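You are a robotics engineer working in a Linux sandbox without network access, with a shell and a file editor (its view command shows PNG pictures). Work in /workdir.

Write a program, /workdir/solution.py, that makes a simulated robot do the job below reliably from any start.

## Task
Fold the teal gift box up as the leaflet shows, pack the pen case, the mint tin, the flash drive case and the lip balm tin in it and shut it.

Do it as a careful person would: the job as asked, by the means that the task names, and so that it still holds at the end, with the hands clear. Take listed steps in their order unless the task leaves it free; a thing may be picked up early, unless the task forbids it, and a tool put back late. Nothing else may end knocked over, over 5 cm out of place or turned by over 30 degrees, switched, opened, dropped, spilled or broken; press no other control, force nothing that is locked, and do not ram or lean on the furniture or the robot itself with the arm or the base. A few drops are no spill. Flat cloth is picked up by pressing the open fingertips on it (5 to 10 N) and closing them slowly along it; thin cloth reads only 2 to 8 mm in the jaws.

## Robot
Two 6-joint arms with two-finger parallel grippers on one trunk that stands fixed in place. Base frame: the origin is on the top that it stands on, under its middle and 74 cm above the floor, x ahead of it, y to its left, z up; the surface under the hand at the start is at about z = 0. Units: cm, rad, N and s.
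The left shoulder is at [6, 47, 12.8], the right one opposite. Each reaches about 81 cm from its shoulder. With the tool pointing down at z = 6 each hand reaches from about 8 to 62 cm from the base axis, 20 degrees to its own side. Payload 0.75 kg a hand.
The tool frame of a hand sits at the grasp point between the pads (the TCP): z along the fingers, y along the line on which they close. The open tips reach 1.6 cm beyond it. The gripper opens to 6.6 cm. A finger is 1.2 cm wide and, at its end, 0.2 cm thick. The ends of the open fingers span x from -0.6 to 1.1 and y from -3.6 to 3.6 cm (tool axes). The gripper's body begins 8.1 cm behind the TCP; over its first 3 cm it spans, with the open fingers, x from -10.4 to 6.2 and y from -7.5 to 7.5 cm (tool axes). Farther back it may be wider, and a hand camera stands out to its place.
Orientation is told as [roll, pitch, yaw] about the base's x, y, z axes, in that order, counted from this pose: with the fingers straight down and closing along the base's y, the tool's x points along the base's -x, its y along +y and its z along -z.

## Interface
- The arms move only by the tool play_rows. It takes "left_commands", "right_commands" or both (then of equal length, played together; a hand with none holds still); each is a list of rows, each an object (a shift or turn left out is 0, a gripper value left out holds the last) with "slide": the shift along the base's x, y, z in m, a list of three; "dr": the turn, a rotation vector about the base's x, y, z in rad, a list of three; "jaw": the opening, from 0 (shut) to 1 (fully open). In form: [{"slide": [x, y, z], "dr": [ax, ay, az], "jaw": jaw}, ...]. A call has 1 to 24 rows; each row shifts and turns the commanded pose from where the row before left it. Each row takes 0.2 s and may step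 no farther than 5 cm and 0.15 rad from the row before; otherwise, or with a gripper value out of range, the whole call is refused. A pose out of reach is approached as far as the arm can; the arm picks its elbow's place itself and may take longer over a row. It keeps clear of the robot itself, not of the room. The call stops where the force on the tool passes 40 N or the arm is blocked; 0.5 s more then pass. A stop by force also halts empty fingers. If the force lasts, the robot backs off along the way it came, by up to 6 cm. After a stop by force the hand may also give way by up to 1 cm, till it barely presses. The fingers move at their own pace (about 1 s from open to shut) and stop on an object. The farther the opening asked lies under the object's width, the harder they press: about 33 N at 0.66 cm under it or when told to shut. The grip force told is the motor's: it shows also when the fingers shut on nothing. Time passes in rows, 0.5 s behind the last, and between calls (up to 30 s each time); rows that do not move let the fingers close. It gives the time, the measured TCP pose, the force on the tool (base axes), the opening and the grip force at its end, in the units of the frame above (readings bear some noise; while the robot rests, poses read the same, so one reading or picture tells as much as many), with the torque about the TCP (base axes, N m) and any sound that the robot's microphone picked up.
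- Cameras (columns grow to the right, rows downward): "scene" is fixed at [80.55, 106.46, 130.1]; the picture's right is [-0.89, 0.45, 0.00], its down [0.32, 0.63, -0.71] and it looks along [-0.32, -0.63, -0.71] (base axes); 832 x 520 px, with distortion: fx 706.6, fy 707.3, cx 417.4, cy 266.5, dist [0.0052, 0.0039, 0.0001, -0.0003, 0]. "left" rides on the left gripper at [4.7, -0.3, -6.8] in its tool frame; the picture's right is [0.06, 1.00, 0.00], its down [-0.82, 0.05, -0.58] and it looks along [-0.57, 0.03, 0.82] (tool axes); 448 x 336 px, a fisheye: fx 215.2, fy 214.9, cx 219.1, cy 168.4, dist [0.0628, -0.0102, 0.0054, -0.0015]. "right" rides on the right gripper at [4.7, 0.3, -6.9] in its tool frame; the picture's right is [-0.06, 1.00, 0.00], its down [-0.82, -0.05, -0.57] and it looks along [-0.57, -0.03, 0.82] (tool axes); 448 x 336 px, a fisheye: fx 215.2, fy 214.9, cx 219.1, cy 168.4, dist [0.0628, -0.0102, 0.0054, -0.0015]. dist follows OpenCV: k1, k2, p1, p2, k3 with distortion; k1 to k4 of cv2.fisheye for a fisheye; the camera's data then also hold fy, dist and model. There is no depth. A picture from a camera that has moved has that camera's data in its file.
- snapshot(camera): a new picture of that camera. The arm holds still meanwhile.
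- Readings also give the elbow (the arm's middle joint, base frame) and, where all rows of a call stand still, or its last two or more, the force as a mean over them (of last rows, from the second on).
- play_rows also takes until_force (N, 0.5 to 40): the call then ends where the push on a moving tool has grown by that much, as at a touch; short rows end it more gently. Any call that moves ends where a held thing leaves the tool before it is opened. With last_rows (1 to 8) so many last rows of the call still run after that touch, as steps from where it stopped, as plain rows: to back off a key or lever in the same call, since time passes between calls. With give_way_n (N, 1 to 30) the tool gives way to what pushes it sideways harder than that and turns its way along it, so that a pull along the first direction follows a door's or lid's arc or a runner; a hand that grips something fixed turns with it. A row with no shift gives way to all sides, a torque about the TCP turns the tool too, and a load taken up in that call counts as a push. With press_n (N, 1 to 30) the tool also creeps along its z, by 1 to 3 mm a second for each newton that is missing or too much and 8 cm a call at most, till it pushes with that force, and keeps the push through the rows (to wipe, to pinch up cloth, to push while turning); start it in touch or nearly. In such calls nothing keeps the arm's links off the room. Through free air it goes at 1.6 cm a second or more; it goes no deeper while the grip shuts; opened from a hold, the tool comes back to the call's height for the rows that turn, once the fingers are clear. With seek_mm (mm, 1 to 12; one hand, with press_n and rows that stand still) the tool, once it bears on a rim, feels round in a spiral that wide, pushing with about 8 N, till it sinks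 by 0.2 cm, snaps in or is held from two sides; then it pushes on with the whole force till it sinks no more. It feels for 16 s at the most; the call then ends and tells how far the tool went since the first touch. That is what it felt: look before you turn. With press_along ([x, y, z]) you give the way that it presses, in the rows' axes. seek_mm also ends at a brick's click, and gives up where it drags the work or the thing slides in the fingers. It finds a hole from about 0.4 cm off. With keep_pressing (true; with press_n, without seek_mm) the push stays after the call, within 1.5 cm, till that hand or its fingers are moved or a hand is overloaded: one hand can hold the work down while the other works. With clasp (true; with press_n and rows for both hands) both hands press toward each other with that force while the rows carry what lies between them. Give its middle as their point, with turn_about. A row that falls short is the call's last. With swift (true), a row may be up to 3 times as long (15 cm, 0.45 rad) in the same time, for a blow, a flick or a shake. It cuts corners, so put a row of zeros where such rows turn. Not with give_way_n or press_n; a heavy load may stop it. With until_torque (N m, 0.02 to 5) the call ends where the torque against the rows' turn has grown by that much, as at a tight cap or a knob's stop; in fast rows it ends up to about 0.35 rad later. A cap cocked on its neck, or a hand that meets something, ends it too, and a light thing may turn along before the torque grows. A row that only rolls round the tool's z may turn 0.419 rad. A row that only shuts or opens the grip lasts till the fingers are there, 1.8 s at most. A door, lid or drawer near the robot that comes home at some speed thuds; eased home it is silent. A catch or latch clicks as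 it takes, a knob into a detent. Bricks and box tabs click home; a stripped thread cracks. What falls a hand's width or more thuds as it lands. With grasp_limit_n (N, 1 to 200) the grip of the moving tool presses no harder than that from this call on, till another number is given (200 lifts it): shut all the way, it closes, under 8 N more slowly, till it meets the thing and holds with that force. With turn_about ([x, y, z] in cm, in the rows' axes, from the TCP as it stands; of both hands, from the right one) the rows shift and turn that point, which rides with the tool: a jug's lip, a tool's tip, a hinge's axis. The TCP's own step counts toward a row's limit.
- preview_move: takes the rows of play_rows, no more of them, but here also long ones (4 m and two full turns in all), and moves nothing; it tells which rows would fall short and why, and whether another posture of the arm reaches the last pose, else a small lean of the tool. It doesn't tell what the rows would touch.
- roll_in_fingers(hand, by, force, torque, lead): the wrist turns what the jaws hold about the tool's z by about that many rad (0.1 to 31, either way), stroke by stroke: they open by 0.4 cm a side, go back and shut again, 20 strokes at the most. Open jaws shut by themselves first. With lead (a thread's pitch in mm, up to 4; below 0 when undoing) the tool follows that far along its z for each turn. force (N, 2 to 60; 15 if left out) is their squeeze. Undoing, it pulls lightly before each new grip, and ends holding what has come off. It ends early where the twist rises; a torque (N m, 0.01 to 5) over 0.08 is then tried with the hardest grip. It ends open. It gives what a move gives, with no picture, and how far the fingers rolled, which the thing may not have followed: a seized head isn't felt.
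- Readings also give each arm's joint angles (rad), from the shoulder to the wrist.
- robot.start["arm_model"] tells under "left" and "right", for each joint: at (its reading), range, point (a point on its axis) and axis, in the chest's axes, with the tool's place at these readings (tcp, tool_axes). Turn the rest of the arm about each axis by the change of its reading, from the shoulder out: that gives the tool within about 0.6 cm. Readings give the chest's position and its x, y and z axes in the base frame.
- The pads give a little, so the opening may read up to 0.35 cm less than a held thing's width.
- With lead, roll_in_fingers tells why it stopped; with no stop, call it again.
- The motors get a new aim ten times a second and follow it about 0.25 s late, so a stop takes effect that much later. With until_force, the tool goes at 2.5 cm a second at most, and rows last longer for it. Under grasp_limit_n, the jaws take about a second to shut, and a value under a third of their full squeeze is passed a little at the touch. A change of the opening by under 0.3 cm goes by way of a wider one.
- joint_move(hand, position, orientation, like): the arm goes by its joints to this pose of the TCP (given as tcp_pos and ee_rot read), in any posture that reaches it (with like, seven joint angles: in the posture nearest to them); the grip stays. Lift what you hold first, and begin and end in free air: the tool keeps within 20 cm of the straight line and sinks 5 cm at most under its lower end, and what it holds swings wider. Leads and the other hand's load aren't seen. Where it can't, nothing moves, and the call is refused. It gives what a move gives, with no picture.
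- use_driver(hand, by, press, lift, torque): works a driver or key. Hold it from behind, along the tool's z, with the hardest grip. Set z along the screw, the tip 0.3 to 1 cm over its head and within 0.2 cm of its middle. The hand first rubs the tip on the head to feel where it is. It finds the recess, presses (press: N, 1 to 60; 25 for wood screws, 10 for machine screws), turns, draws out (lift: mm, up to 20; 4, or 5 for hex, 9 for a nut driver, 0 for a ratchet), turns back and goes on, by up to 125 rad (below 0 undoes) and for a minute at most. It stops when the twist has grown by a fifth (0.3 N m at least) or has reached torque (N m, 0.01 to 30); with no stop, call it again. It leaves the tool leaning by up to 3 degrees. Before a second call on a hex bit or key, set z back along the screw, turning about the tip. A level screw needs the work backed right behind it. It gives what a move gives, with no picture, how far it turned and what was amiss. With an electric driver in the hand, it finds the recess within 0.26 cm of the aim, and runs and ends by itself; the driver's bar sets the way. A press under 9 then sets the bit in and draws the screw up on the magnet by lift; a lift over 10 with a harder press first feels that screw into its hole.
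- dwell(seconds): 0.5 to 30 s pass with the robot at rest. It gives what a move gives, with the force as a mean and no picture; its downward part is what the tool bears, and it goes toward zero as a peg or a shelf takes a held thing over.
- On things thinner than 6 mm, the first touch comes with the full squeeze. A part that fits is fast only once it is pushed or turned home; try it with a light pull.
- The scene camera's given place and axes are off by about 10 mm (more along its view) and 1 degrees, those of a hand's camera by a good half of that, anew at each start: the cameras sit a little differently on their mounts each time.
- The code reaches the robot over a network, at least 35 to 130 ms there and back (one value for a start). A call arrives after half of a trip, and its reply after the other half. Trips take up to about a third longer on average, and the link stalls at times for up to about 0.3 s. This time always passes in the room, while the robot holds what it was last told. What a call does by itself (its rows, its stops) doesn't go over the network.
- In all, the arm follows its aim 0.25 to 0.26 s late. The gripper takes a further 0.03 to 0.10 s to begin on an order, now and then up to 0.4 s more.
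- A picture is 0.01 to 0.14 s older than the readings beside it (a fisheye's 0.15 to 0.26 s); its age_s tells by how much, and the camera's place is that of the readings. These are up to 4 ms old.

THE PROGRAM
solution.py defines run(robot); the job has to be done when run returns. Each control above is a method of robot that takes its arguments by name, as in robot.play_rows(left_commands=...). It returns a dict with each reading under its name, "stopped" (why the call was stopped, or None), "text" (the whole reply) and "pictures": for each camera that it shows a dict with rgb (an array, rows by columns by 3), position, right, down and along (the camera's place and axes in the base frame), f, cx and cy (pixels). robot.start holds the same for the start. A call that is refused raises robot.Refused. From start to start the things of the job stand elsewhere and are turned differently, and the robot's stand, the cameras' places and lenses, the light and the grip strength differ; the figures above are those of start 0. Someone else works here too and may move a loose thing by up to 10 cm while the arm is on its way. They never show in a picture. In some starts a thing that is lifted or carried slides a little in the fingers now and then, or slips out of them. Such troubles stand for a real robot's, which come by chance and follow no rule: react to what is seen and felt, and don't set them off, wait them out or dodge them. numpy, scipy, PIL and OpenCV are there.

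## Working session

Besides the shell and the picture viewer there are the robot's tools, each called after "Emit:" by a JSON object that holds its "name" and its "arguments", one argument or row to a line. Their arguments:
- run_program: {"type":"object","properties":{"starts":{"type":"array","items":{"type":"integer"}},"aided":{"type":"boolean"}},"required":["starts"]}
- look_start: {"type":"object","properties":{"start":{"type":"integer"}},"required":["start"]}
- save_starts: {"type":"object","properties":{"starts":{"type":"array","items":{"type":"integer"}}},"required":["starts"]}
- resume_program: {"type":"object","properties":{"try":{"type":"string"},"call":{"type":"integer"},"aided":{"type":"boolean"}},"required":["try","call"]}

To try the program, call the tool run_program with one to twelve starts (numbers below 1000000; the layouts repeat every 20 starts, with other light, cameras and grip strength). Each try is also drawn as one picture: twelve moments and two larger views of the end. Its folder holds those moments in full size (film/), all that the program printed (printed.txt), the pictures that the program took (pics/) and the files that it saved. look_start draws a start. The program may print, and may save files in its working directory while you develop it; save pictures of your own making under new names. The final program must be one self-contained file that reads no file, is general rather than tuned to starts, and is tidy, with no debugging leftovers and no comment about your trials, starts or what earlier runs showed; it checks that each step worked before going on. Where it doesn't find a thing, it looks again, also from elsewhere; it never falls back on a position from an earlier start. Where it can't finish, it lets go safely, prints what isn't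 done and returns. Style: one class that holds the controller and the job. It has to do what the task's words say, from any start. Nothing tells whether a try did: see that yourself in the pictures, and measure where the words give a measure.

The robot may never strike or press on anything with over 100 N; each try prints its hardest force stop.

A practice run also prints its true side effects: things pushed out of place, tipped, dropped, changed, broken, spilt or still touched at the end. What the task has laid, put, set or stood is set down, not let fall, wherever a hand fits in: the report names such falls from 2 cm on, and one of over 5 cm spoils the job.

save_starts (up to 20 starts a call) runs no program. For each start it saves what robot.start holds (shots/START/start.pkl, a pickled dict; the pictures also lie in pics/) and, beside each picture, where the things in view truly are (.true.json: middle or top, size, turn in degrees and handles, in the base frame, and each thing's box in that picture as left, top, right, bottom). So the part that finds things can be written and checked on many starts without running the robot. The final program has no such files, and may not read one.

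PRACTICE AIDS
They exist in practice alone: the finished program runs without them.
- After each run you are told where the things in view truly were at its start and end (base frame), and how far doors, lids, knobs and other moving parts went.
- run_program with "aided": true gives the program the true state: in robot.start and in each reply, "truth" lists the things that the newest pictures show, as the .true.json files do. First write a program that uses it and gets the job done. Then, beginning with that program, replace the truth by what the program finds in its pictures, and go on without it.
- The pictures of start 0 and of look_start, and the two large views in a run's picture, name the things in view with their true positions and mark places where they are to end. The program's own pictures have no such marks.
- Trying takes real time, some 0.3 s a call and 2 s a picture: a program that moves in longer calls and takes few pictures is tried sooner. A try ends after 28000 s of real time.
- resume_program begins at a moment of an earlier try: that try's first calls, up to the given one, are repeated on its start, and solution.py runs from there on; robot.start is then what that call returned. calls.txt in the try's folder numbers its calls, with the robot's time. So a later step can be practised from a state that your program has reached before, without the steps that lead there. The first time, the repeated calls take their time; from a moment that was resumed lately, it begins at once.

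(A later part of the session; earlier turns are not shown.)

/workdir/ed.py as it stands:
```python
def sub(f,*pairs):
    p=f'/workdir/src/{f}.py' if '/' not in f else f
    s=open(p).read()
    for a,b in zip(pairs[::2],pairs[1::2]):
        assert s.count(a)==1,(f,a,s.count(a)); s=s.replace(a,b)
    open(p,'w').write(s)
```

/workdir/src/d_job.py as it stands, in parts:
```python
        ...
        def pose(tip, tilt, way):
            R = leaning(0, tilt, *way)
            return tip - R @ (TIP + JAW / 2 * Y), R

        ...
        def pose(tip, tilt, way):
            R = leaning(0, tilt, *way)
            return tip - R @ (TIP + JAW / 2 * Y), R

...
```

```bash
cd /workdir; cat src/c_job.py
```

```text
    # ------------------------------------------------------------ card

    def spot(self, name, at, angles=None, behind=0.0):
        """Where a point of the flat blank is with some hinges at other angles, or so far off its outer face."""
        R, shift = panel_frames({**self.angles, **(angles or {})})[name]
        return R @ [*at, CARD / 2 - behind] + shift

    def slope(self, name):
        """How steeply a panel stands."""
        return sum(self.angles[n] for n in NAMES if carried_by(name, n))

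    def pin(self, hand, at, R, force=20):
        """Hold the box down with the open fingertips."""
        self.fly(hand, (*at, 1.5), R, JAW)
        self.touch(hand, at, R, 0, CARD + 0.5 * abs(R[2, 0]))
        self.play({hand: [(self.arms[hand].goal, -k * force * Z, None) for k in (0.5, 1)]})

    def stance(self, hand, name, places):
        """The place on a flat panel's hinge, and the way to hold the hand there, for folding it up."""
        axis = PANELS[name][2]
        out = np.array([-axis[1], axis[0], 0.0])
        toward = np.degrees(np.arctan2(out[1], out[0]))

        def poses(option):
            hinge = self.spot(PANELS[name][0], option[0])
            axes = [leaning(toward, tilt, *option[1:]) for tilt in (8, 8, -10, -30, -48)]
            tips = hinge + np.array([3 * out + 8 * Z] + 4 * [1.5 * Z])
            return [(tip - R @ TIP, R) for tip, R in zip(tips, axes)]

        place, spin, aside = self.choose(hand, [
            (abs(aside) / 30 + 0.1 * k, (place, spin, aside))
            for k, place in enumerate(places) for spin in (0, 180) for aside in (0, -12, 12, -24, 24)], poses)
        return SimpleNamespace(
            out=out, outer=1 if spin else -1, corner=abs(np.sin(np.radians(aside))) / 2,
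            axes=lambda tilt: leaning(toward, tilt, spin, aside),
            hinge=lambda: self.spot(PANELS[name][0], place) * [1, 1, 0])

    def lever(self, hand, name, st, span, inset, rim, last=-44):
        """Lift a panel: one fingertip presses behind its hinge, the other's pad tilts its far end up.

        The pad bears at a span from the hinge; on its way down it passes a rim (out, up). The squeeze
        is light, so that the pressing finger does not slide.
        """
        arm, slope, gap = self.arms[hand], self.slope(name), min(JAW, span + inset + 0.7)
        first, snug = np.degrees(CARD / gap) + 0.3, span + inset / 2
        at = st.hinge() + (CARD + st.corner) * Z - inset * st.out
        wide = max(0.0, rim[0] + 0.5 + inset - gap) * st.out

        def pose(tilt, opening, shift=0, push=None):
            return at + shift - st.axes(tilt) @ (TIP - st.outer * opening / 2 * Y), st.axes(tilt), push

        self.trace(hand, [at + wide + (rim[1] + k) * Z for k in (1.5, -1) if rim[1] + k > 1],
                   st.axes(first), -st.outer, jaw=gap)
        self.touch(hand, at[:2], st.axes(first), -st.outer, at[2])
        self.play({hand: self.line(hand, [pose(first + 0.2, snug, 0, -2 * Z)], 0.2, snug)}, grasp_limit_n=16)
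        self.rec(hand, 'P')
        for force in (12, 20):
            if arm.force[2] < 18:
                self.play({hand: [(arm.goal, -force * Z, None)]})
        self.grip(hand, 0, 7.5)
        self.rec(hand, 'G')
        at[:2] = self.tip(hand, -st.outer)[:2]
        tilts = np.r_[first - 1, first - 2.5, np.linspace(first - 4.5, last, 14)]
        pushes = [-np.interp(tilt, (last, -20), (19, 23)) * Z - 5 * st.out for tilt in tilts]
        poses = [pose(tilt, arm.opening - 0.1, 0, push) for tilt, push in zip(tilts, pushes)]
        self.play({hand: self.line(hand, poses, jaw=0)}, grasp_limit_n=9)
        self.rec(hand, 'R')
        if arm.opening > span - 1.8:
            self.wait(8)
            self.expect(name, 0.55 * (slope - last), 8)
        tilt = -np.degrees(np.arcsin(st.outer * self.tool_pose(hand)[1][2, 1]))
        away = [pose(t, arm.opening, up * Z + out * st.out) for t, up, out in ((tilt, 0.5, 0.3), (tilt, 1.5, 0.5), (tilt / 2, 4, 0))]
        self.play({hand: self.line(hand, away, jaw=arm.opening + 1)}, grasp_limit_n=200)

    def crease(self, hand, name, st, width, last, hold, first=8):
        """Grip a raised panel and bend it well over, so that it springs back to about upright."""
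        arm, R, slope = self.arms[hand], st.axes(first), self.slope(name)
        edge = width * np.cos(np.radians(slope)) + 0.5
        gap = edge + 0.3
        low = st.hinge() + (edge - gap / 2) * st.out + (0.2 + st.corner + gap / 2 * np.sin(np.radians(first))) * Z
        self.trace(hand, [low + k * Z for k in (width, 2, 0.8, 0)], R, jaw=gap, step=1, trim=False)
        axis = np.cross(Z, st.out)
        down = R[:, 2] - (R[:, 2] @ axis) * axis
        for k in range(6):
            # The panel lifts the hand as the jaws straighten it; the hand follows it over the hinge.
            height = self.tip(hand)[2] + (k == 0)
            over = st.hinge() + (CARD / 2 + st.corner) * Z + down * (height - st.corner - CARD / 2) / down[2]
            self.hold_here(hand)
            self.play({hand: self.line(hand, [(over - R @ TIP, R, -6 * Z)], 0.6, 0)}, grasp_limit_n=200)
            if k and arm.force[2] < 13:
                break
        hinge, (p, axes, _) = self.tip(hand) - down * (self.tip(hand)[2] - CARD / 2) / down[2], self.tool_pose(hand)

        def pose(tilt, push=None):
            return hinge - st.axes(tilt) @ axes.T @ (hinge - p), st.axes(tilt), push

        self.play({hand: self.line(hand, [pose(t, -8 * Z) for t in np.linspace(first, last, 10)])})
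        self.rec(hand, 'crease')
        held, rest = self.holds_card(hand), 0.57 * (90 - last)
        if held:
            self.wait(hold)
        self.play({hand: self.line(hand, [pose(t) for t in np.linspace(last, 90 - rest, 4)])}, False)
        self.let_go(hand)
        self.expect(name, rest if held else slope, 4 if held else 15)
        return held

    def holds_card(self, hand):
        return 0.1 < self.arms[hand].opening < 0.6

    def sweep(self, hand, poses, step=2.5):
        """Go through tool poses with card in or against the fingers."""
        self.play({hand: self.line(hand, [(p, R, None) for p, R in poses], step)}, trim=False)

    def let_go(self, hand):
        """Open a little and draw the fingers out along the tool."""
        self.grip(hand, self.arms[hand].opening + 2)
        self.trace(hand, self.tip(hand) - 4.5 * self.tool_pose(hand)[1][:, 2])

    def fold_up(self, hand, name, places, width, inset=1.2, last=-41, hold=15):
        """Fold a flat panel up with one hand; gives the stance that it took."""
        st = self.stance(hand, name, places)
        for attempt in range(14):
            over = st.hinge() + width / 2 * st.out + (2.5 + width * np.sin(np.radians(self.slope(name)))) * Z
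            self.fly(hand, over, st.axes(4), 6, 5 if np.linalg.norm((self.tip(hand) - over)[:2]) < 5 else 9)
            self.look(hand, *[name] * (attempt > 0), slip=2)
            if self.slope(name) > 0.5 * (90 - last):
                return st
            if self.adrift() > 2.2:
                self.slide(*self.berth)
                st = self.stance(hand, name, places)
            elif self.slope(name) < (18 if width > 4 else 33):
                rim = width * heading(self.slope(name))[:2]
                self.lever(hand, name, st, rim[0], inset, rim)
            elif self.crease(hand, name, st, width, last, hold):
                return st
        raise Trouble(f"the {name} does not come up")

    def spanning(self, hand, st, stages, push=None):
        """Rows that put the two fingertips at (outer, inner) places, stage by stage."""
        arm, plan = self.arms[hand], []
        start = arm.goal, arm.push
        for outer, inner in stages:
            gap = outer - inner
            jaw, R = np.linalg.norm(gap), st.axes(-np.degrees(np.arctan2(gap[2], gap @ st.out)))
            plan += self.line(hand, [((outer + inner) / 2 - R @ TIP, R, push)], 0.6, jaw)
            arm.goal, arm.push = plan[-1][:2]
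        arm.goal, arm.push = start
        return plan

    def flatten(self, hand, name, st, width, last=166):
        """Press a raised panel down onto its parent, so that it springs back to just past upright."""
        arm, radius = self.arms[hand], width - 0.9
        inner = st.hinge() - (width + 0.6) * st.out + (CARD + st.corner) * Z

        def outer(angle):
            c, s, _ = heading(angle)
            return st.hinge() + (radius * c + CARD / 2 * s) * st.out + (radius * s + CARD / 2 * (1 - c) + st.corner) * Z

        R = st.axes(-20)
        self.trace(hand, inner + 4.5 * Z, R, -st.outer, jaw=JAW)
        self.touch(hand, inner[:2], R, -st.outer, inner[2])
        inner[2] = self.tip(hand, -st.outer)[2]
        self.expect(name, 0.58 * last, 8)
        self.play({hand: [(arm.goal, -14 * Z, None)]})
        for angle in (80, 102, 122, 138, 152, last):
            self.play({hand: self.spanning(hand, st, [(outer(angle), inner)], -16 * Z)})
        self.rec(hand, 'flat')
        self.wait(8)
        self.play({hand: self.spanning(hand, st, [(outer(a), inner) for a in (138, 102, 70)], -8 * Z)})
        self.trace(hand, self.tip(hand) + 5 * Z)

    def astride(self, name, at, way, angles=None, above=0.0):
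        """The tool's pose with the fingers either side of a panel, or drawn back from it."""
        toward = 180 if name == "flap" else 90 * np.sign(at[1])
        R = panel_frames({**self.angles, **(angles or {})})[name][0] @ leaning(toward, 90, *way)
        return self.spot(name, at, angles) - R @ (TIP + above * Z), R

    def clasp(self, hand, name, at, way, slip):
        """Grip a standing panel from above."""
        p, R = self.astride(name, at, way, above=5.5)
        self.fly(hand, p + R @ TIP, R, 4.4, 9)
        self.look(hand, slip=slip)
        self.take_hold(hand, name, at, way)

    def take_hold(self, hand, name, at, way):
        self.play({hand: self.line(hand, [(*self.astride(name, at, way, above=a), None) for a in (3.5, 1, 0)], 1.2)})
        self.grip(hand, 0)
        self.rec(hand, 'clasp', name)
        if not self.holds_card(hand):
            raise Trouble(f"the {hand} hand missed the {name}")

    def hold_side(self, hand, name, end):
        """Grip a side wall in its middle (0) or toward an end (-1 or 1), leaning that way to leave room."""
        at = (3 * end, 11.6 if "+" in name else -11.6)
        way = self.choose(hand, [(0.3 + end * self.astride(name, at, way)[1][0, 2], way) for _, way in ways(15)],
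                          lambda way: [self.astride(name, at, way, above=a) for a in (7, 0)])
        self.clasp(hand, name, at, way, slip=1.5)

    def press_over(self, hand, name, last=160):
        """Push a raised side wall nearly flat, so that it springs back to upright."""
        sign = 1 if "+" in name else -1

        def poses(way, angles, behind=CARD / 2):
            R = leaning(90 * sign, *way)
            finger = TIP + (1 if way[1] else -1) * 2.5 * Y
            return [(self.spot(name, (0, 13.1 * sign), {name: a}, behind) - R @ finger, R) for a in angles]

        way = self.choose(
            hand, [(abs(aside) / 40 + abs(tilt - 30) / 40, (tilt, spin, aside))
                   for tilt in (20, 30) for spin in (0, 180) for aside in (0, -15, 15)],
            lambda way: poses(way, (60, 110, last)))
        p, R = poses(way, [self.angles[name] - 8], 1.0)[0]
        self.fly(hand, p + R @ TIP + 3 * Z, R, 5, 9)
        self.look(hand)
        arc = poses(way, [self.angles[name] - 8], 1.0) + poses(way, np.linspace(self.angles[name], last - 24, 8))
        self.sweep(hand, arc, 1.0)
        for pose in poses(way, last - np.array([16, 10, 5, 0])):
            if np.linalg.norm(self.arms[hand].force) < 28:
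                self.play({hand: self.line(hand, [(*pose, -5 * Z)])}, False)
            self.wait(2.5)
            self.rec(hand, 'over')
        self.sweep(hand, poses(way, np.linspace(last, 80, 7)), 1.0)
        self.trace(hand, self.tip(hand) + 4 * Z)
        self.rec(hand, 'rest')
        self.expect(name, 90, 2)
        for ear in ("front ear" + name[-1], "back ear" + name[-1]):
            self.expect(ear, self.angles[ear] - 18, 10)

    def fold_ear(self, hand, name, top=158):
        """Grip an ear and turn it well over about its hinge."""
        hinge = PANELS[name][1][0]
        at, rest = (hinge + 3.7 * np.sign(hinge), 12.6 if "+" in name else -12.6), 0.57 * top
        way = self.choose(
            hand, ways(24), lambda way: [self.astride(name, at, way, above=6)]
            + [self.astride(name, at, way, {name: a}) for a in np.linspace(self.angles[name], top, 10)])
        self.clasp(hand, name, at, way, slip=0.5)
        self.sweep(hand, [self.astride(name, at, way, {name: a}) for a in np.linspace(self.angles[name], top, 14)])
        self.rec(hand, 'ear')
        held = self.holds_card(hand)
        self.wait(5)
        self.sweep(hand, [self.astride(name, at, way, {name: a}) for a in np.linspace(top, rest, 6)])
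        self.let_go(hand)
        self.rec(hand, 'rest')
        self.expect(name, rest, 5)
        if not held:
            raise Trouble(f"the {name} slipped from the fingers")
```

```bash
cd /workdir; cat src/d_job.py
```

```text
    # ------------------------------------------------------------ folding

    def locate(self, *unsure):
        """Find the box in the scene's picture, then measure it and the arms with the hands' cameras."""
        for hand in self.arms:
            self.park(hand)
        camera = self.call("snapshot", camera="scene")["pictures"]["scene"]
        shapes = [{**self.angles, **rest} for rest in LID_RESTS if "lid" in unsure] or [self.angles]
        guesses = [(self.state[:3], (14, 32))] if self.first_place is not None else [
            (np.array([22, 0, yaw]), (30, 40)) for yaw in (-90, 0, 90, 180)]
        _, self.state[:3], self.angles = max(((*spot_box(camera, shape, *guess), shape)
                                              for shape in shapes for guess in guesses), key=lambda found: found[0])
        self.loosen(2, 3)
        self.near, self.far = ("right", "left") if self.box_frame()[0][1, 1] > 0 else ("left", "right")
        self.doubt.update(dict.fromkeys(unsure, 10))
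        if self.first_place is None:
            self.view_from((0, -15, 14), 0, (0, 15, 14), 180)
            self.view_from((3, -11, 7), 70, (2, 14, 7), 240)
            self.first_place = self.state[:2].copy()
            self.berth = self.state[0], abs(self.state[1])
        else:
            self.view_from((0, -15, 14), 0, (-4, 19, 14), -90, unsure)

    def view_from(self, near_tip, near_spin, far_tip, far_spin, unsure=()):
        """Look at the box with both hands, and make out the hinges that are in doubt."""
        near, far = self.near, self.far
        self.play({near: self.outlook(near, near_tip, leaning(-90, 15, near_spin)),
                   far: self.outlook(far, far_tip, leaning(90, 25, far_spin))})
        hinges = () if "lid" in unsure else unsure
        self.look(near, *hinges)
        if "lid" in unsure:
            camera = self.without_pole(self.picture(far))
            self.doubt.update(back=3, lid=5, flap=3)
            self.angles = max(({**self.angles, **rest} for rest in LID_RESTS),
                              key=lambda shape: self.match(far, camera, shape, self.doubt).score)
        self.look(far, *hinges)

    def sides(self):
        self.park(self.far)
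        for name, v in (("side-", -9.65), ("side+", 9.65)):
            if self.angles[name] < 65:
                self.fold_up(self.near, name, [(u, v) for u in (0, 3, -3)], 4.7)

    def ears(self, sign):
        """Set one side wall upright and turn its ears in, while the other hand holds the other wall."""
        hand, holder, other = (self.far, self.near, "-") if sign == "+" else (self.near, self.far, "+")
        ears = ["back ear" + sign, "front ear" + sign]
        if sign == "+":
            ahead = max(24.5, self.first_place[0] + 1.5)
            self.slide(ahead, 20.3 - 0.36 * ahead)
        view = ((0, 11, 11), leaning(90, 25, -90)) if sign == "+" else ((0, -11, 11), leaning(-90, 15, -90))
        for top in (158, 162, 166):
            for ear, end in zip(ears, (1, -1)):
                if self.angles[ear] < 86:
                    self.hold_side(holder, "side" + other, end)
                    if self.angles["side" + sign] < 84:
                        self.press_over(hand, "side" + sign)
                    self.fold_ear(hand, ear, top)
                    self.let_go(holder)
                    self.fly(hand, *view, JAW)
                    self.look(hand, ear, slip=1)
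            if min(self.angles[ear] for ear in ears) >= 86:
                return
        raise Trouble("the ears do not stay turned in")

    def front(self):
        """Crease the inner wall, then lift the front wall off the table."""
        near = self.near
        self.slide(self.first_place[0] + 4.5, 16)
        if self.angles["inner"] < 65:
            self.fold_up(near, "inner", [(12.5, 0), (12.5, -1.5)], 4.45, 0.4)

        def rim():
            return self.spot("inner", (16.95, 0))[[0, 2]] - [7.15, 0]

        for attempt in range(10):
            if self.adrift() > 2.2:
                self.slide(*self.berth)
            st = self.stance(near, "front", [(7.15, 0)])
            self.fly(near, st.hinge() + 3.3 * X + (rim()[1] + 2) * Z, st.axes(4), JAW, 9)
            self.look(near, *["front"] * (attempt > 0), slip=2)
            if self.angles["front"] > 20:
                return
            self.lever(near, "front", st, self.spot("top", (12.5, 0))[0] - 7, 0.3, rim())
        raise Trouble("the front wall does not come up")

    def to_berth(self):
        """The shift and turn that bring the box to its berth; it can be turned square only by a wall."""
        (ahead, aside), side = self.berth, np.sign(self.arms[self.near].points[1, 1])
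        square = -askew(self.state[2]) if self.angles["side-"] > 65 else 0
        return np.array([ahead - self.state[0], side * aside - self.state[1], square])

    def adrift(self):
        """How far the box is from its berth; under 1 it is well placed."""
        way = self.to_berth()
        return max(np.linalg.norm(way[:2]) / 1.5, abs(way[2]) / 3.5)

    def slide(self, ahead, aside):
        """Draw the empty box to a new berth, so far ahead of the robot and so far toward the near hand."""
        near, R, self.berth = self.near, leaning(-90, 8, -90), (ahead, aside)
        self.park(self.far)
        for count in range(5):
            self.fly(near, (0, -2, 9), R, JAW, 9 if count else 11)
            self.look(near, slip=2)
            if self.adrift() < 1 + 0.2 * count:
                return
            if self.angles["side-"] > 65:
                self.hold_side(near, "side-", 0)
            else:
                self.pin(near, (0, 0), R, force=10)
            way, (p, axes, _) = self.to_berth(), self.tool_pose(near, self.arms[near].goal)
            shift, turned = np.array([*way[:2], 0]) @ self.box_frame()[0], about(Z, way[2])
            self.play({near: self.line(near, [(turned @ p + shift, turned @ axes, self.arms[near].push)], 1.0)})
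            self.state[:3] += way
            self.let_go(near)
        raise Trouble("the box does not follow the hand")

    def make_room(self):
        """Have the box where the near hand gets at all of its lid, and that clear of the leaflet."""
        self.berth = max(30, self.first_place[0] + 4.5), 16
        if self.adrift() > 1.2:
            self.slide(*self.berth)
        self.park(self.far)

    def roll(self):
        """Stand the front wall up, roll the inner wall over the ears and press its tabs into their slots."""
        near, far, clicks = self.near, self.far, self.clicks
        self.make_room()
        if self.angles["top"] < 70 or self.angles["front"] < 80:
            self.fly(near, (15, -10, 11), leaning(0, 15))
            self.fly(far, (-3, 3, 10), leaning(125, 31, -90), JAW)
            self.look(far)
            self.pin(far, (-3, 0.5), leaning(125, 31, -90))
            self.tuck_inner()
            self.trace(far, self.tip(far) + 8 * Z)
            self.press_tabs()
            self.hold_here(near)
            self.grip(near, JAW)
            self.trace(near, self.tip(near) + 7 * Z)
            if self.clicks == clicks:
                for name, angle in (("front", 55), ("top", 40), ("inner", 80)):
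                    self.expect(name, angle, 15)
                raise Trouble("the tabs did not click home")
        for name, angle in (("front", 89.5), ("top", 79), ("inner", 100), ("front ear+", 90), ("front ear-", 90)):
            self.expect(name, angle, 0.3)
        for name in ("side+", "side-"):
            self.expect(name, 90, 1)

    def tuck_inner(self):
        """One finger lifts the front wall; the other then folds the inner wall down behind it."""
        near, v = self.near, -2.0

        def pose(tip, tilt, way):
            R = leaning(0, tilt, *way)
            return tip - R @ (TIP + JAW / 2 * Y), R

        def front(angle):
            return self.spot("front", (10.9, v), {"front": angle}, 0.2)

        way = self.choose(near, ways(30, [180]), lambda way: [pose(np.array([13, v, z]), 42, way) for z in (8, 1.4)]
                          + [pose(front(90) - z * Z, tilt, way) for tilt, z in ((42, 0), (20, 0), (0, 2))])
        st = SimpleNamespace(out=X, axes=lambda tilt: leaning(0, tilt, *way))
        p, R = pose(np.array([14, v, 7]), 42, way)
        self.fly(near, p + R @ TIP, R, JAW)
        self.look(near)
        knee = self.spot("top", (12.5, v))
        tips = [knee + (1.2, 0, 1), knee + (1.0, 0, -1), *map(front, np.linspace(self.angles["front"] + 5, 92, 7))]
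        self.sweep(near, [pose(tip, 42, way) for tip in tips], 0.8)
        self.rec(near, 'up')
        for top, inner, tilt, down in ((0, 62, 42, 0), (3, 85, 30, 8), (6, 105, 16, 8), (9, 122, 6, 5),
                                       (14, 136, 0, 3), (40, 126, 0, 2), (75, 102, 0, 2)):
            tip = self.spot("inner", (16.1, v), {"front": 90, "top": top, "inner": inner}, CARD / 2)
            outer = np.array([7.25, v, tip[2] - (7.25 - tip[0]) * np.tan(np.radians(tilt))])
            self.play({near: self.spanning(near, st, [(outer, tip)], (-3, 0, -down))}, trim=False)
        self.grip(near, 0)
        self.hold_here(near)
        self.play({near: [(self.arms[near].goal, np.zeros(3), None)]}, trim=False)
        self.rec(near, 'pinched')
        if not 0.5 < self.arms[near].opening < 1.6:
            raise Trouble("the inner wall did not fold down behind the front wall")
        for name, angle in (("front", 90), ("top", 58), ("inner", 122)):
            self.expect(name, angle, 6)

    def press_tabs(self):
        """Press on the rolled wall's top while the near hand guides it loosely, until the tabs click."""
        near, far, at, clicks = self.near, self.far, np.array([6.65, 6.0, 0]), self.clicks
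        lean = self.choose(far, [(tilt / 100 + cost, (90, tilt, *way)) for tilt in (20, 30, 40) for cost, way in ways(12)],
                           lambda lean: [tip_at(at + z * Z, leaning(*lean)) for z in (9, 5)])
        R = leaning(*lean)
        self.fly(far, at + 7.5 * Z, R, 5, 8)
        self.look(far, slip=1)
        for gap in (0.93, 1.05, 0.85):
            self.grip(near, gap, 12)
            self.trace(far, [at + z * Z for z in (6.2, 5.8, 5.5)], R, trim=False, step=0.5, jaw=0)
            for force in (10, 16, 21, 26, 30, 34):
                if self.clicks == clicks and np.linalg.norm(self.arms[far].force) < 31:
                    self.trace(far, at + 5.3 * Z, R, push=force * np.array([0, -0.25, -1]), trim=False)
                    self.wait(3)
                    self.rec(far, 'press', force, self.arms[near].opening)
            self.trace(far, at + 6.5 * Z, R, step=0.6)
            if self.clicks > clicks:
                break
            self.grip(near, 0)
        self.trace(far, at + (0, 2, 9), R)

    def wing(self, sign):
        name, v = "wing" + sign, 9.25 if sign == "+" else -9.25
        self.make_room()
        st = self.fold_up(self.near, name, [(u, v) for u in (-19.7, -18)], 3.65, hold=0.5)
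        self.look(self.near, slip=2)
        for last in (166, 170, 174):
            if self.angles[name] < 90:
                self.flatten(self.near, name, st, 3.65, last)
                self.fly(self.near, st.hinge() - 4 * st.out + 9 * Z, st.axes(0), JAW, 8)
                self.look(self.near, name, slip=1)
        if self.angles[name] < 88:
            raise Trouble("a wing of the lid does not stay up")

    def flap(self):
        """The flap is bent only half over: its spring is what holds the lid shut."""
        self.make_room()
        self.fold_up(self.near, "flap", [(-25.2, v) for v in (0, -2)], 3.8, last=-20, hold=6)

    def hold_rim(self):
        """Hold the box down by the top of its far side wall, out of the lid's way."""
        far, at = self.far, np.array([3.9, 8.7, 4.4])
        R = leaning(*self.choose(far, [(abs(tilt - 48) / 15, (90, tilt, -90)) for tilt in (36, 42, 48)],
                                 lambda lean: [tip_at(at + z * Z, leaning(*lean)) for z in (5, 0)]))
        self.fly(far, at + (0, -3, 6), R, JAW)
        self.look(far, slip=2)
        self.trace(far, [at + z * Z for z in (2, 1.2, 0.7, 0.2)], R, step=0.8, trim=False, jaw=4)
        self.hold_here(far)
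        self.play({far: [(self.arms[far].goal, force * np.array([0, -0.2, -1]), None) for force in (8, 16)]})
        self.rec(far, 'rim', self.tip(far))
        if self.tip(far)[2] < 4:
            raise Trouble("the hand missed the box's rim")

    def raise_back(self):
        """Lift the lid by its flap until the back wall stands; it then rests half open."""
        near, far, at = self.near, self.far, (-26.6, 3)
        if self.angles["back"] > 30:
            return

        def arc(way, first, last, count):
            return [self.astride("flap", at, way, {"back": a, "lid": min(8, a / 3)}) for a in np.linspace(first, last, count)]

        self.make_room()
        self.fly(near, (-22, -6, 12), leaning(-90, 10))
        self.hold_rim()
        way = self.choose(near, ways(30), lambda way: [self.astride("flap", at, way, above=6)] + arc(way, 0, 86, 5))
        R = self.astride("flap", at, way)[1]
        self.fly(near, (-19, 0, 10), R, JAW)
        self.look(near, slip=0.5)
        self.trace(near, self.spot("flap", at) + 5 * Z, R, jaw=3.5)
        self.take_hold(near, "flap", at, way)
        self.sweep(near, arc(way, self.angles["back"], 86, 16))
        self.rec(near, 'up')
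        self.wait(5)
        self.sweep(near, arc(way, 86, 42, 7))
        self.let_go(near)
        self.expect("back", 42, 6)
        self.expect("lid", 0, 2)
        self.trace(far, self.tip(far) + (0, -3, 6))
        self.look(far, "back")
        if self.angles["back"] < 30:
            raise Trouble("the back wall did not come up")
        self.trace(near, self.tip(near) + (0, -14, 0))

    def stop_behind(self):
        """Set the far hand's shut fingers behind the back wall, to keep the box from sliding back."""
        far, at = self.far, np.array([-7.85, 2.5, 3.0])
        R = leaning(*self.choose(
            far, [((150 - toward) / 100 + (38 - tilt) / 40, (toward, tilt, -90)) for toward in (120, 135, 150) for tilt in (30, 38)],
            lambda lean: [tip_at(at + shift, leaning(*lean)) for shift in (np.array([-3, 0, 4]), 0)]))
        self.trace(far, [self.tip(far) + (0, 0.3, 1.5), self.tip(far) + (0, 5, 5)], step=1)
        self.fly(far, (-11, 15, 10), R, JAW, 10)
        self.trace(far, at + (-4, 2, 6), R)
        self.look(far, slip=1)
        self.trace(far, [at + (-3, 0, 3), at - X], R, jaw=0, step=1)
        self.trace(far, at, R, step=0.4)

    def nudge(self, aside):
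        """Push the packed box by its far wall until it stands so far toward the near hand."""
        far, R = self.far, leaning(90, 24, -90)
        way = aside - abs(self.state[1])
        if way > 2:
            self.park(self.near)
            self.fly(far, (0, 11.5, 9), R, JAW)
            self.look(far, slip=1.5)
            self.trace(far, [(0, 11.5, 3), (0, 10.3 - way, 3)], R, step=1)
            self.state[:2] -= way * self.box_frame()[0][:2, 1]
            self.trace(far, [(0, 11.5, 4), (0, 11.5, 9)], R)

    def shut(self):
        """One finger pushes the lid over from behind; the other tucks the flap in behind the front wall."""
        near, far, v = self.near, self.far, 1.5
        if self.is_shut():
            return
        self.nudge(14.5)
        self.hold_rim()

        def behind(back, lid):
            if back + lid < 90:
                return self.spot("lid", (-25.2, v), {"back": back, "lid": lid}) - (0.2, 0, 2.8)
            return self.spot("lid", (-22.4, v), {"back": back, "lid": lid}, 0.2)

        def pose(tip, tilt, way):
            R = leaning(0, tilt, *way)
            return tip - R @ (TIP + JAW / 2 * Y), R

        def pinch(lid, outer, push):
            self.play({near: self.spanning(near, st, [(outer, behind(90, lid))], push)}, trim=False)
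            self.rec(near, lid)
            if self.tip(near)[2] > self.tip(near, q=self.arms[near].goal)[2] + 1.3:
                raise Trouble("the flap does not go in behind the front wall")

        bent = min(self.angles["lid"], 52)
        tips = [behind(back, self.angles["lid"]) for back in np.linspace(self.angles["back"], 90, 7)]
        tips = [tips[0] - 1.5 * X, *tips, *(behind(90, lid) for lid in np.linspace(bent, 52, 6))]
        way = self.choose(near, ways(12, [0]), lambda way: [pose(tip, 0, way) for tip in tips[::3]])
        st = SimpleNamespace(out=X, axes=lambda tilt: leaning(0, tilt, *way))
        p, R = pose(tips[0], 0, way)
        self.fly(near, p + R @ TIP, R, JAW, 21)
        self.expect("back", 90, 0.5)
        self.expect("lid", 50, 6)
        self.sweep(near, [pose(tip, 0, way) for tip in tips], 1.2)
        self.rec(near, 'half')
        self.stop_behind()
        self.sweep(near, [pose(behind(90, lid), 0, way) for lid in (55, 58, 61)], 1.2)
        self.rec(near, 61)
        for lid, flap in ((62, 56), (63, 76), (64, 92), (66, 104)):
            pinch(lid, self.spot("flap", (-28.3, v), {"lid": lid, "flap": flap}, CARD / 2), ((55 - flap) / 12, 0, -3))
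        for lid, u, z in ((69, 5.6, 6.5), (73, 5.5, 5.9), (76, 5.6, 5.9)):
            pinch(lid, np.array([u, v, z]), (-4, 0, -4))
        for lid, u in ((79, 6.2), (83, 6.6), (87, 7.0), (90, 7.0)):
            pinch(lid, np.array([u, v, 5.8]), -5 * Z)
        self.play({near: [(self.arms[near].goal, -8 * Z, None)]})
        self.trace(far, [self.tip(far) + (-2, 0, 2), self.tip(far) + (-3, 6, 7)])
        self.wait(5)
        self.trace(near, self.tip(near) + 8 * Z, step=0.6)
        self.wait(10)
        self.locate("back", "lid")
        if not self.is_shut():
            raise Trouble("the lid did not stay shut")

    def is_shut(self):
        return self.angles["back"] > 80 and self.slope("lid") > 174
```

```bash
cd /workdir; cat src/e_pack.py src/f_steps.py; cat harness.py; cat Q L LV ed.py
```

```text
    # ------------------------------------------------------------ packing

    def see(self, name, around, span, camera=None, floor=0.4, sides=4):
        """A gift's place and the heading of its grip line in the far hand's picture; None if it isn't seen."""
        camera = camera or self.picture(self.far)
        pose, score = find_gift(camera, GIFTS[name], around, span, floor, sides)
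        self.seen(name, camera, around, span, floor, sides, pose, score)
        return pose if score > (0.22 if GIFTS[name].round else 0.33) else None

    def survey(self, name, first):
        """Look for a gift from one place after another."""
        far, (B, origin), R = self.far, self.box_frame(), leaning(90, 30, -90)
        side = np.sign(self.arms[far].points[1, 1])
        for x, y in np.roll([(24, 29), (26, 36), (32, 22), (18, 22), (30, 2), (38, 12), (36, 34)], -first, 0):
            tip = (np.array([x, side * y, 22]) - origin) @ B
            if self.posture(far, *tip_at(tip, R)) is not None:
                self.fly(far, tip, R, JAW)
                pose = self.see(name, tip[:2] - (0, 8), 26)
                if pose is not None:
                    return pose
        raise Trouble(f"the {name} is nowhere to be seen")

    def hover(self, name):
        """Bring the open hand over a gift, until the picture shows it right underneath; gives pose and lean."""
        far, gift, pose = self.far, GIFTS[name], None
        for count in range(6):
            pose = self.survey(name, count) if pose is None else pose
            lean = self.choose(
                far, [(abs(tilt - 24) / 10, (pose[2] + turned, tilt, -90)) for tilt in (24, 14)
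                      for turned in (range(0, 360, 30) if gift.round else (90, 270))],
                lambda lean: [tip_at((*pose[:2], z), leaning(*lean)) for z in (8.5, 0.6)])
            self.fly(far, (*pose[:2], 8), leaning(*lean), JAW)
            before, pose = pose, self.see(name, pose[:2], 12)
            if pose is not None:
                turned = askew(pose[2] - before[2])
                if np.linalg.norm((pose - before)[:2]) < 1.5 and abs(turned) < 12:
                    return pose, (lean[0] + turned, *lean[1:])
        raise Trouble(f"the {name} is not to be made out from close by")

    def holds_gift(self):
        return self.held is not None and abs(self.arms[self.far].opening - GIFTS[self.held.name].size[0] + 0.1) < 0.5

    def pick(self, name):
        """Grip a gift just above what it lies on, and lift it."""
        far, (pose, lean) = self.far, self.hover(name)
        at, R = pose[:2] - 0.2 * heading(lean[0])[:2], leaning(*lean)
        width = GIFTS[name].size[0]
        self.trace(far, (*at, 3.8), R, jaw=min(JAW, width + 1.6))
        self.trace(far, [(*at, z) for z in (3.3, 2.9)], R, step=0.7, trim=False)
        floor = self.feel(far, at, R, 0, np.arange(2.6, -1, -0.2))
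        if floor > 1.9:
            raise Trouble(f"a finger came down on the {name}")
        if floor > 1.1:  # a finger is on the tray's rim
            self.trace(far, (*at, floor + 0.3), R, jaw=width + 0.4)
            floor = self.feel(far, at, R, 0, np.arange(floor, -1, -0.2))
        self.trace(far, (*at, floor + 0.45), R)
        self.grip(far, 0)
        B, origin = self.box_frame()
        self.held = SimpleNamespace(name=name, tilt=lean[1], hang=self.tip(far)[2] - floor + 0.2,
                                    taken=(B @ self.tip(far) + origin, B @ R))
        self.rec(far, 'grip', round(floor, 2), round(self.held.hang, 2))
        if not self.holds_gift():
            raise Trouble(f"the fingers missed the {name}")
        self.trace(far, [(*at, z) for z in (2.5, 8.5)], R, step=1.5)

    def set_down(self, at, R):
        """Lower the held gift till it rests, with the fingertips near a place, and let go."""
        far = self.far
        floor = self.feel(far, at[:2], R, 0, at[2] + np.arange(0.9, -1.5, -0.18))
        self.rec(far, 'put', round(floor - at[2], 2))
        if floor > at[2] + 1.1:
            raise Trouble(f"the {self.held.name} came down on something")
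        self.hold_here(far)
        self.grip(far, self.arms[far].opening + 0.7)
        self.held = None
        self.trace(far, (*at[:2], 3), R, step=1.5)
        self.play({far: self.rise(far, 7)})

    def put(self, name):
        """Lay the held gift in its place, allowing for how it sits in the fingers."""
        far, R, hang = self.far, leaning(90, self.held.tilt, -90), self.held.hang
        at = np.array([*GIFTS[name].place, CARD + hang]) - 0.2 * Y
        u = max(at[0], -3.4)
        self.fly(far, (u, 18, 8.5), R, None, 8.5)
        self.trace(far, (u, max(at[1], 0), 8.5), R)
        camera, tip = self.look(far, slip=2), self.tip(far)
        if not self.holds_gift():
            raise Trouble(f"the {name} slipped from the fingers")
        pose = self.see(name, tip[:2], 3, camera, tip[2] - hang, sides=3)
        if pose is not None and abs(pose[0] - tip[0]) < 0.8 and abs(askew(pose[2])) < 10:
            at[1] = GIFTS[name].place[1] - (pose[1] - tip[1])
        self.trace(far, [(u, max(at[1], -2.5), 7.5), (u, at[1], 4.5), (u, at[1], at[2] + 1.6), at + 1.2 * Z], R,
                   step=1, trim=False)
        self.set_down(at, R)

    def in_place(self, name):
        """Whether the far hand's camera shows a gift lying where it belongs in the box."""
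        far, gift = self.far, GIFTS[name]
        for shift in (0, 4):
            self.fly(far, (max(gift.place[0], -3.4), max(gift.place[1], 0) + shift, 10), leaning(90, 24, -90), JAW, 10)
            pose = self.see(name, gift.place, 4, self.look(far, slip=1), CARD, sides=3)
            if pose is not None:
                swing = abs(np.radians(askew(pose[2]))) * np.array(gift.size[1::-1]) / 2
                return (abs(pose[:2] - gift.place) + swing).max() < 1.4
        return False

    def pack(self, name):
        if self.held is None:
            self.park(self.near)
            self.pick(name)
        self.put(name)
        if not self.in_place(name):
            raise Trouble(f"the {name} does not lie in its place")

    # ------------------------------------------------------------ the job

    def steps(self):
        """What is to be done, how, and which hinges are left in doubt if it fails."""
        return [("find the blank", self.locate, []),
                ("fold up the sides", self.sides, ["side-", "side+"]),
                ("turn in the far ears", lambda: self.ears("+"), ["side+", "back ear+", "front ear+"]),
                ("turn in the near ears", lambda: self.ears("-"), ["side-", "back ear-", "front ear-"]),
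                ("raise the front wall", self.front, ["front", "inner"]),
                ("roll the front wall in", self.roll, ["front", "top", "inner"]),
                ("fold the lid's near wing", lambda: self.wing("-"), ["wing-"]),
                ("fold the lid's far wing", lambda: self.wing("+"), ["wing+"]),
                ("fold the lid's flap", self.flap, ["flap"]),
                ("raise the back wall", self.raise_back, ["back", "lid"]),
                ("bring the box near the gifts", lambda: self.slide(29.5, 7.5), []),
                *((f"pack the {name}", lambda name=name: self.pack(name), []) for name in GIFTS),
                ("shut the box", self.shut, ["back", "lid"])]

    def withdraw(self):
        """Take both hands off the box and out to their sides; a held gift stays in the hand."""
        if not self.holds_gift():
            self.held = None
        for hand, arm in self.arms.items():
            self.hold_here(hand)
            if self.reading[hand + "_finger_force"] > 2 and (hand != self.far or self.held is None):
                with suppress(Trouble):
                    self.grip(hand, arm.opening + 1.2 if hand == self.far else JAW)
        for back, apart in ((5, 0), (3, 8)):
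            with suppress(Trouble):
                poses = {hand: self.tool_pose(hand, arm.goal) for hand, arm in self.arms.items()}
                self.play({hand: self.line(hand, [(p - back * R[:, 2] + apart * self.homeward(hand), R, None)], 1.5)
                           for hand, (p, R, _) in poses.items()})
        for hand in self.arms:
            with suppress(Trouble):
                self.park(hand)

    def put_back(self):
        """Return a held gift to where it was taken from."""
        (B, origin), (tip, R) = self.box_frame(), self.held.taken
        at = (tip - origin) @ B
        self.fly(self.far, at + 1.5 * Z, B.T @ R)
        self.set_down(at, B.T @ R)

    def attempt(self, what, step, hinges):
        """Do a step; after trouble, draw back, look at the box afresh and try again."""
        for count in range(4):
            try:
                if count and step != self.locate:
                    self.locate(*hinges)
                step()
                return True
            except Trouble as trouble:
                print(f"Trying to {what}: {trouble}.")
                self.note('TROUBLE', trouble)
                self.withdraw()
        return False

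    def work(self):
        left = self.steps()
        while left and self.attempt(*left[0]):
            left.pop(0)
        if self.holds_gift():
            with suppress(Trouble):
                self.put_back()
        self.withdraw()
        print("Not done: " + "; ".join(step[0] for step in left) + "." if left else "The box is folded, packed and shut.")


def run(robot):
    BoxPacker(robot).work()
import sys,pickle,copy,glob,numpy as np,cv2
np.set_printoptions(precision=2,suppress=True,linewidth=200)
def load():
    import types; m=types.ModuleType('core'); sys.modules['core']=m
    exec(compile(''.join(open(f).read() for f in sorted(glob.glob('/workdir/src/*.py'))),'core','exec'),m.__dict__); return m
core=load()
TN={'front wall':'front','wall top':'top','inner wall':'inner','back wall':'back','lid':'lid','lid flap':'flap'}
for w,g in(('left','-'),('right','+')): TN.update({w+' side':'side'+g,w+' front ear':'front ear'+g,w+' back ear':'back ear'+g,w+' lid wing':'wing'+g})
sh=lambda n:n.replace('front ear','fe').replace('back ear','be').replace('side','s').replace('wing','w')
class H(core.BoxPacker):
    def __init__(s,robot,frm=None):
        s.f=open('log.txt','w'); s.n=0; s.tang={}; s.tbox=None; s.pics=[]; s.states={}; s.last={}; s.titems={}
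        if frm:
            st=pickle.load(open(glob.glob(f'/workdir/runs/{frm[0]}*/states.pkl')[0],'rb'))[frm[1]]
            s.__dict__.update(st); s.robot=robot
        else: super().__init__(robot); s.truth(robot.start)
    def note(s,*a): print(s.n,*a,file=s.f,flush=True)
    def truth(s,r):
        for t in r.get('truth') or []:
            if t['name']=='teal gift box': s.tbox=(*t['centre'],t['yaw'],t['tilt'])
            elif 'now' in t: s.tang[TN[t['name'][14:]]]=t['now']
            else: s.titems[t['name']]=t
    def changes(s):
        o=[f'{sh(k)}={v:.0f}' for k,v in s.tang.items() if abs(v-s.last.get(k,0))>.9]
        s.last.update({k:v for k,v in s.tang.items() if abs(v-s.last.get(k,0))>.9})
        if s.tbox and np.abs(np.array(s.tbox)-s.last.get('box',0)).max()>.15: o.append('box%s'%list(s.tbox)); s.last['box']=np.array(s.tbox)
        return ' '.join(o)
    def call(s,control,**k):
        s.n+=1; r=super().call(control,**k); s.truth(r)
        ex=[l[:170] for l in r['text'].split('\n') if l and not l.startswith(('left_','right_','clock','chest','left joints','right joints','stops so far'))] if control!='snapshot' else []
        if ex: s.note('  TXT',ex,*([sys._getframe(k).f_code.co_name for k in(3,4,5)]+[a.force for a in s.arms.values()] if 'limit' in r['text'] else []))
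        if control=='dwell' and k['seconds']>.6: s.note('wait',s.changes())
        if control=='snapshot':
            for c,p in r['pictures'].items(): cv2.imwrite(f'p{s.n:03d}{c[0]}.png',p['rgb'][:,:,::-1])
        return r
    def passes(s,*a):
        s.n+=1; return super().passes(*a)
    def play(s,plans,*a,**k):
        super().play(plans,*a,**k); o=[]
        for h in plans:
            A=s.arms[h]; e=s.tip(h)-s.tip(h,q=A.goal)
            o.append(f"{h[0]} e{e.round(1)} F{A.force.round().astype(int)}" if abs(e).max()>.35 or abs(A.force).max()>12 else '')
        c=s.changes()
        if c or any(o): s.note(sys._getframe(2).f_code.co_name,*o,c)
    def best_match(s,h,cam,check):
        s.pics.append((s.n,h,cam,s.snapshot(),)); t0=s.tip(h); f=super().best_match(h,cam,check); old=s.state; s.state=f.state; d=s.tip(h)-t0; s.state=old
        s.note('look',h[0],'' if f.share>=.62 else 'BAD','%.2f/%d'%(f.share,f.score),'d',d,' '.join(f'{sh(n)}={f.angles[n]:.0f}~{f.doubt[n]:.0f}({s.tang.get(n,np.nan):.0f})' for n in f.angles if s.doubt[n]>2 and (f.doubt[n]<s.doubt[n] or abs(f.angles[n]-s.tang.get(n,0))>9)),[sh(n) for n in f.astray] or '')
        return f
    def snapshot(s):
        d={k:v for k,v in s.__dict__.items() if k not in('f','robot','pics','states')}
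        d['reading']={k:v for k,v in s.reading.items() if k not in('pictures','truth')}
        return copy.deepcopy(d)
    def shot(s,c): s.call('snapshot',camera=c)
    def rec(s,hand,*t):
        arm=s.arms[hand]; s.note(*t,(s.tip(hand)-s.tip(hand,q=arm.goal)).round(1),(arm.force@s.box_frame()[0]).round(),arm.opening,s.changes())
    def seen(s,name,cam,around,span,floor,sides,pose,score):
        B,o=s.box_frame(); t=s.titems.get(name); T=None
        if t: T=np.array([*((np.array(t['centre'])-o)@B)[:2],t['yaw']-s.state[2]+90*(name=='pen case')])
        s.pics.append((s.n,name,cam,T,around,span,floor,sides)); e=pose-T if t else np.zeros(3); e[2]=(e[2]+90)%180-90
        s.note('see',name[:4],round(float(score),2),pose.round(1),'err',e.round(1),'off',(pose[:2]-around).round(1) if span<5 else '')
    def attempt(s,what,step,hinges):
        k=KEYS[[w[0] for w in s.steps()].index(what)]
        if k==s.upto: raise StopIteration
        if s.frm and k!=s.frm: return True
        s.frm=None; s.states[k]=s.snapshot(); s.note('=====',k,s.reading['clock']); return super().attempt(what,step,hinges)
KEYS='find_blank sides ears_far ears_near front roll wing_near wing_far flap raise_lid bring pen mint flash lip shut'.split()
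def go(robot,frm=None,upto=None,prep=None):
    d=H(robot,frm); d.frm=frm and frm[1]; d.upto=upto
    for k,v in dict(clicks=0,held=None,first_place=d.state[:2].copy() if frm else None).items(): d.__dict__.setdefault(k,v)
    if prep: prep(d)
    try: d.work(); d.note('===== end',d.reading['clock'])
    except StopIteration: d.states[upto]=d.snapshot(); d.note('=====',upto,d.reading['clock'])
    finally:
        pickle.dump(d.states,open('states.pkl','wb')); pickle.dump(d.pics,open('pics.pkl','wb'))
    d.shot('scene'); d.note('final',{sh(k):round(v) for k,v in d.tang.items()})
#!/bin/bash
# brief view of the n newest runs
cd /workdir; for d in $(ls -d runs/* | tail -${1:-1}); do echo "## $d: $(grep ===== $d/log.txt | awk '{printf "%s@%s/%d ", $3,$1,$4}')"; grep -E "TROUBLE|BAD|TXT|^[0-9]+ final" $d/log.txt | grep -v "left the tool" | cut -c1-${W:-190} | head -${N:-14}; grep -A30 Traceback $d/printed.txt | tail -6; done; date
#!/bin/bash
# show the log of the n newest runs, from step S on; V=1 also shows the per-move lines
cd /workdir; for d in $(ls -d runs/* | tail -${1:-1}); do echo "## $d"; awk -v s="===== $S" 'index($0,s){p=1} p||/TROUBLE|TXT|BAD/' $d/log.txt | grep -v " touch . e" | grep -v "wait $" | { if [ -z "$V" ]; then grep -v "^[0-9]* [a-z_]* [lr] e\["; else cat; fi; } | cut -c1-${W:-150}; grep -A30 Traceback $d/printed.txt | tail -8; done; date
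#!/usr/bin/env python3
import re,glob,sys
for d in sorted(glob.glob('/workdir/runs/*'))[-int(sys.argv[1]):]:
    L=open(d+'/log.txt').read().split('\n'); print('##',d[14:])
    for i,l in enumerate(L):
        if 'TROUBLE' in l: print('  ',l[:150])
        if re.match(r'\d+ P ',l):
            t=[x for x in L[max(0,i-6):i] if re.match(r'\d+ touch (right|left)',x)]
            blk=[]
            for x in L[i-1:i+14]:
                if ' look ' in x and blk[1:]: break
                blk.append(x)
            rows=[x for x in blk if re.match(r'\d+ [PGR] ',x)]
            op=[re.search(r'\] ([\d.]+)( |$)',x)[1] for x in rows]
            fz=[re.findall(r'\[([^\]]*)\]',x)[1].split()[-1] for x in rows]
            ang=re.findall(r'((?:s[+-]|w[+-]|inner|front|flap)=\d+)',' '.join(blk))
            box=re.findall(r'box\[([^\]]*)\]',' '.join(blk))
            print('  ',l.split()[0],t[-1].split()[3] if t else '','|',' '.join(op),'| Fz',''.join(fz),'|',' '.join(ang),'|',box[-1].replace(' 0.2,','')[:-3] if box else '')
def sub(f,*pairs):
    p=f'/workdir/src/{f}.py' if '/' not in f else f
    s=open(p).read()
    for a,b in zip(pairs[::2],pairs[1::2]):
        assert s.count(a)==1,(f,a,s.count(a)); s=s.replace(a,b)
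    open(p,'w').write(s)
```

```bash
cd /workdir; python3 - <<'E'
from ed import sub
sub('e_pack','''                far, [(abs(tilt - 24) / 10, (pose[2] + turned, tilt, -90)) for tilt in (24, 14)
                      for turned in (range(0, 360, 30) if gift.round else (90, 270))],
''','''                far, [(abs(tilt - 24) / 10 + abs(aside) / 16, (pose[2] + turned, tilt, -90, aside))
                      for tilt in (24, 14) for aside in ((0,) if gift.round else (0, -10, 10))
                      for turned in (range(0, 360, 30) if gift.round else (90, 270))],
''')
sub('f_steps' if False else 'f_steps','for count in range(4):','for count in range(6):')
E
grep -n "def leaning" -A3 src/a_head.py; ./H ""
```

```text
108:def leaning(toward, tilt, spin=0, aside=0):
109-    """Tool axes with the hand leaning to a heading; at no spin the -y finger is the lower."""
110-    return about(Z, toward + 90) @ about(X, tilt) @ about(Y, aside) @ about(Z, spin) @ DOWN
111-
def run(robot): harness.go(robot)
```

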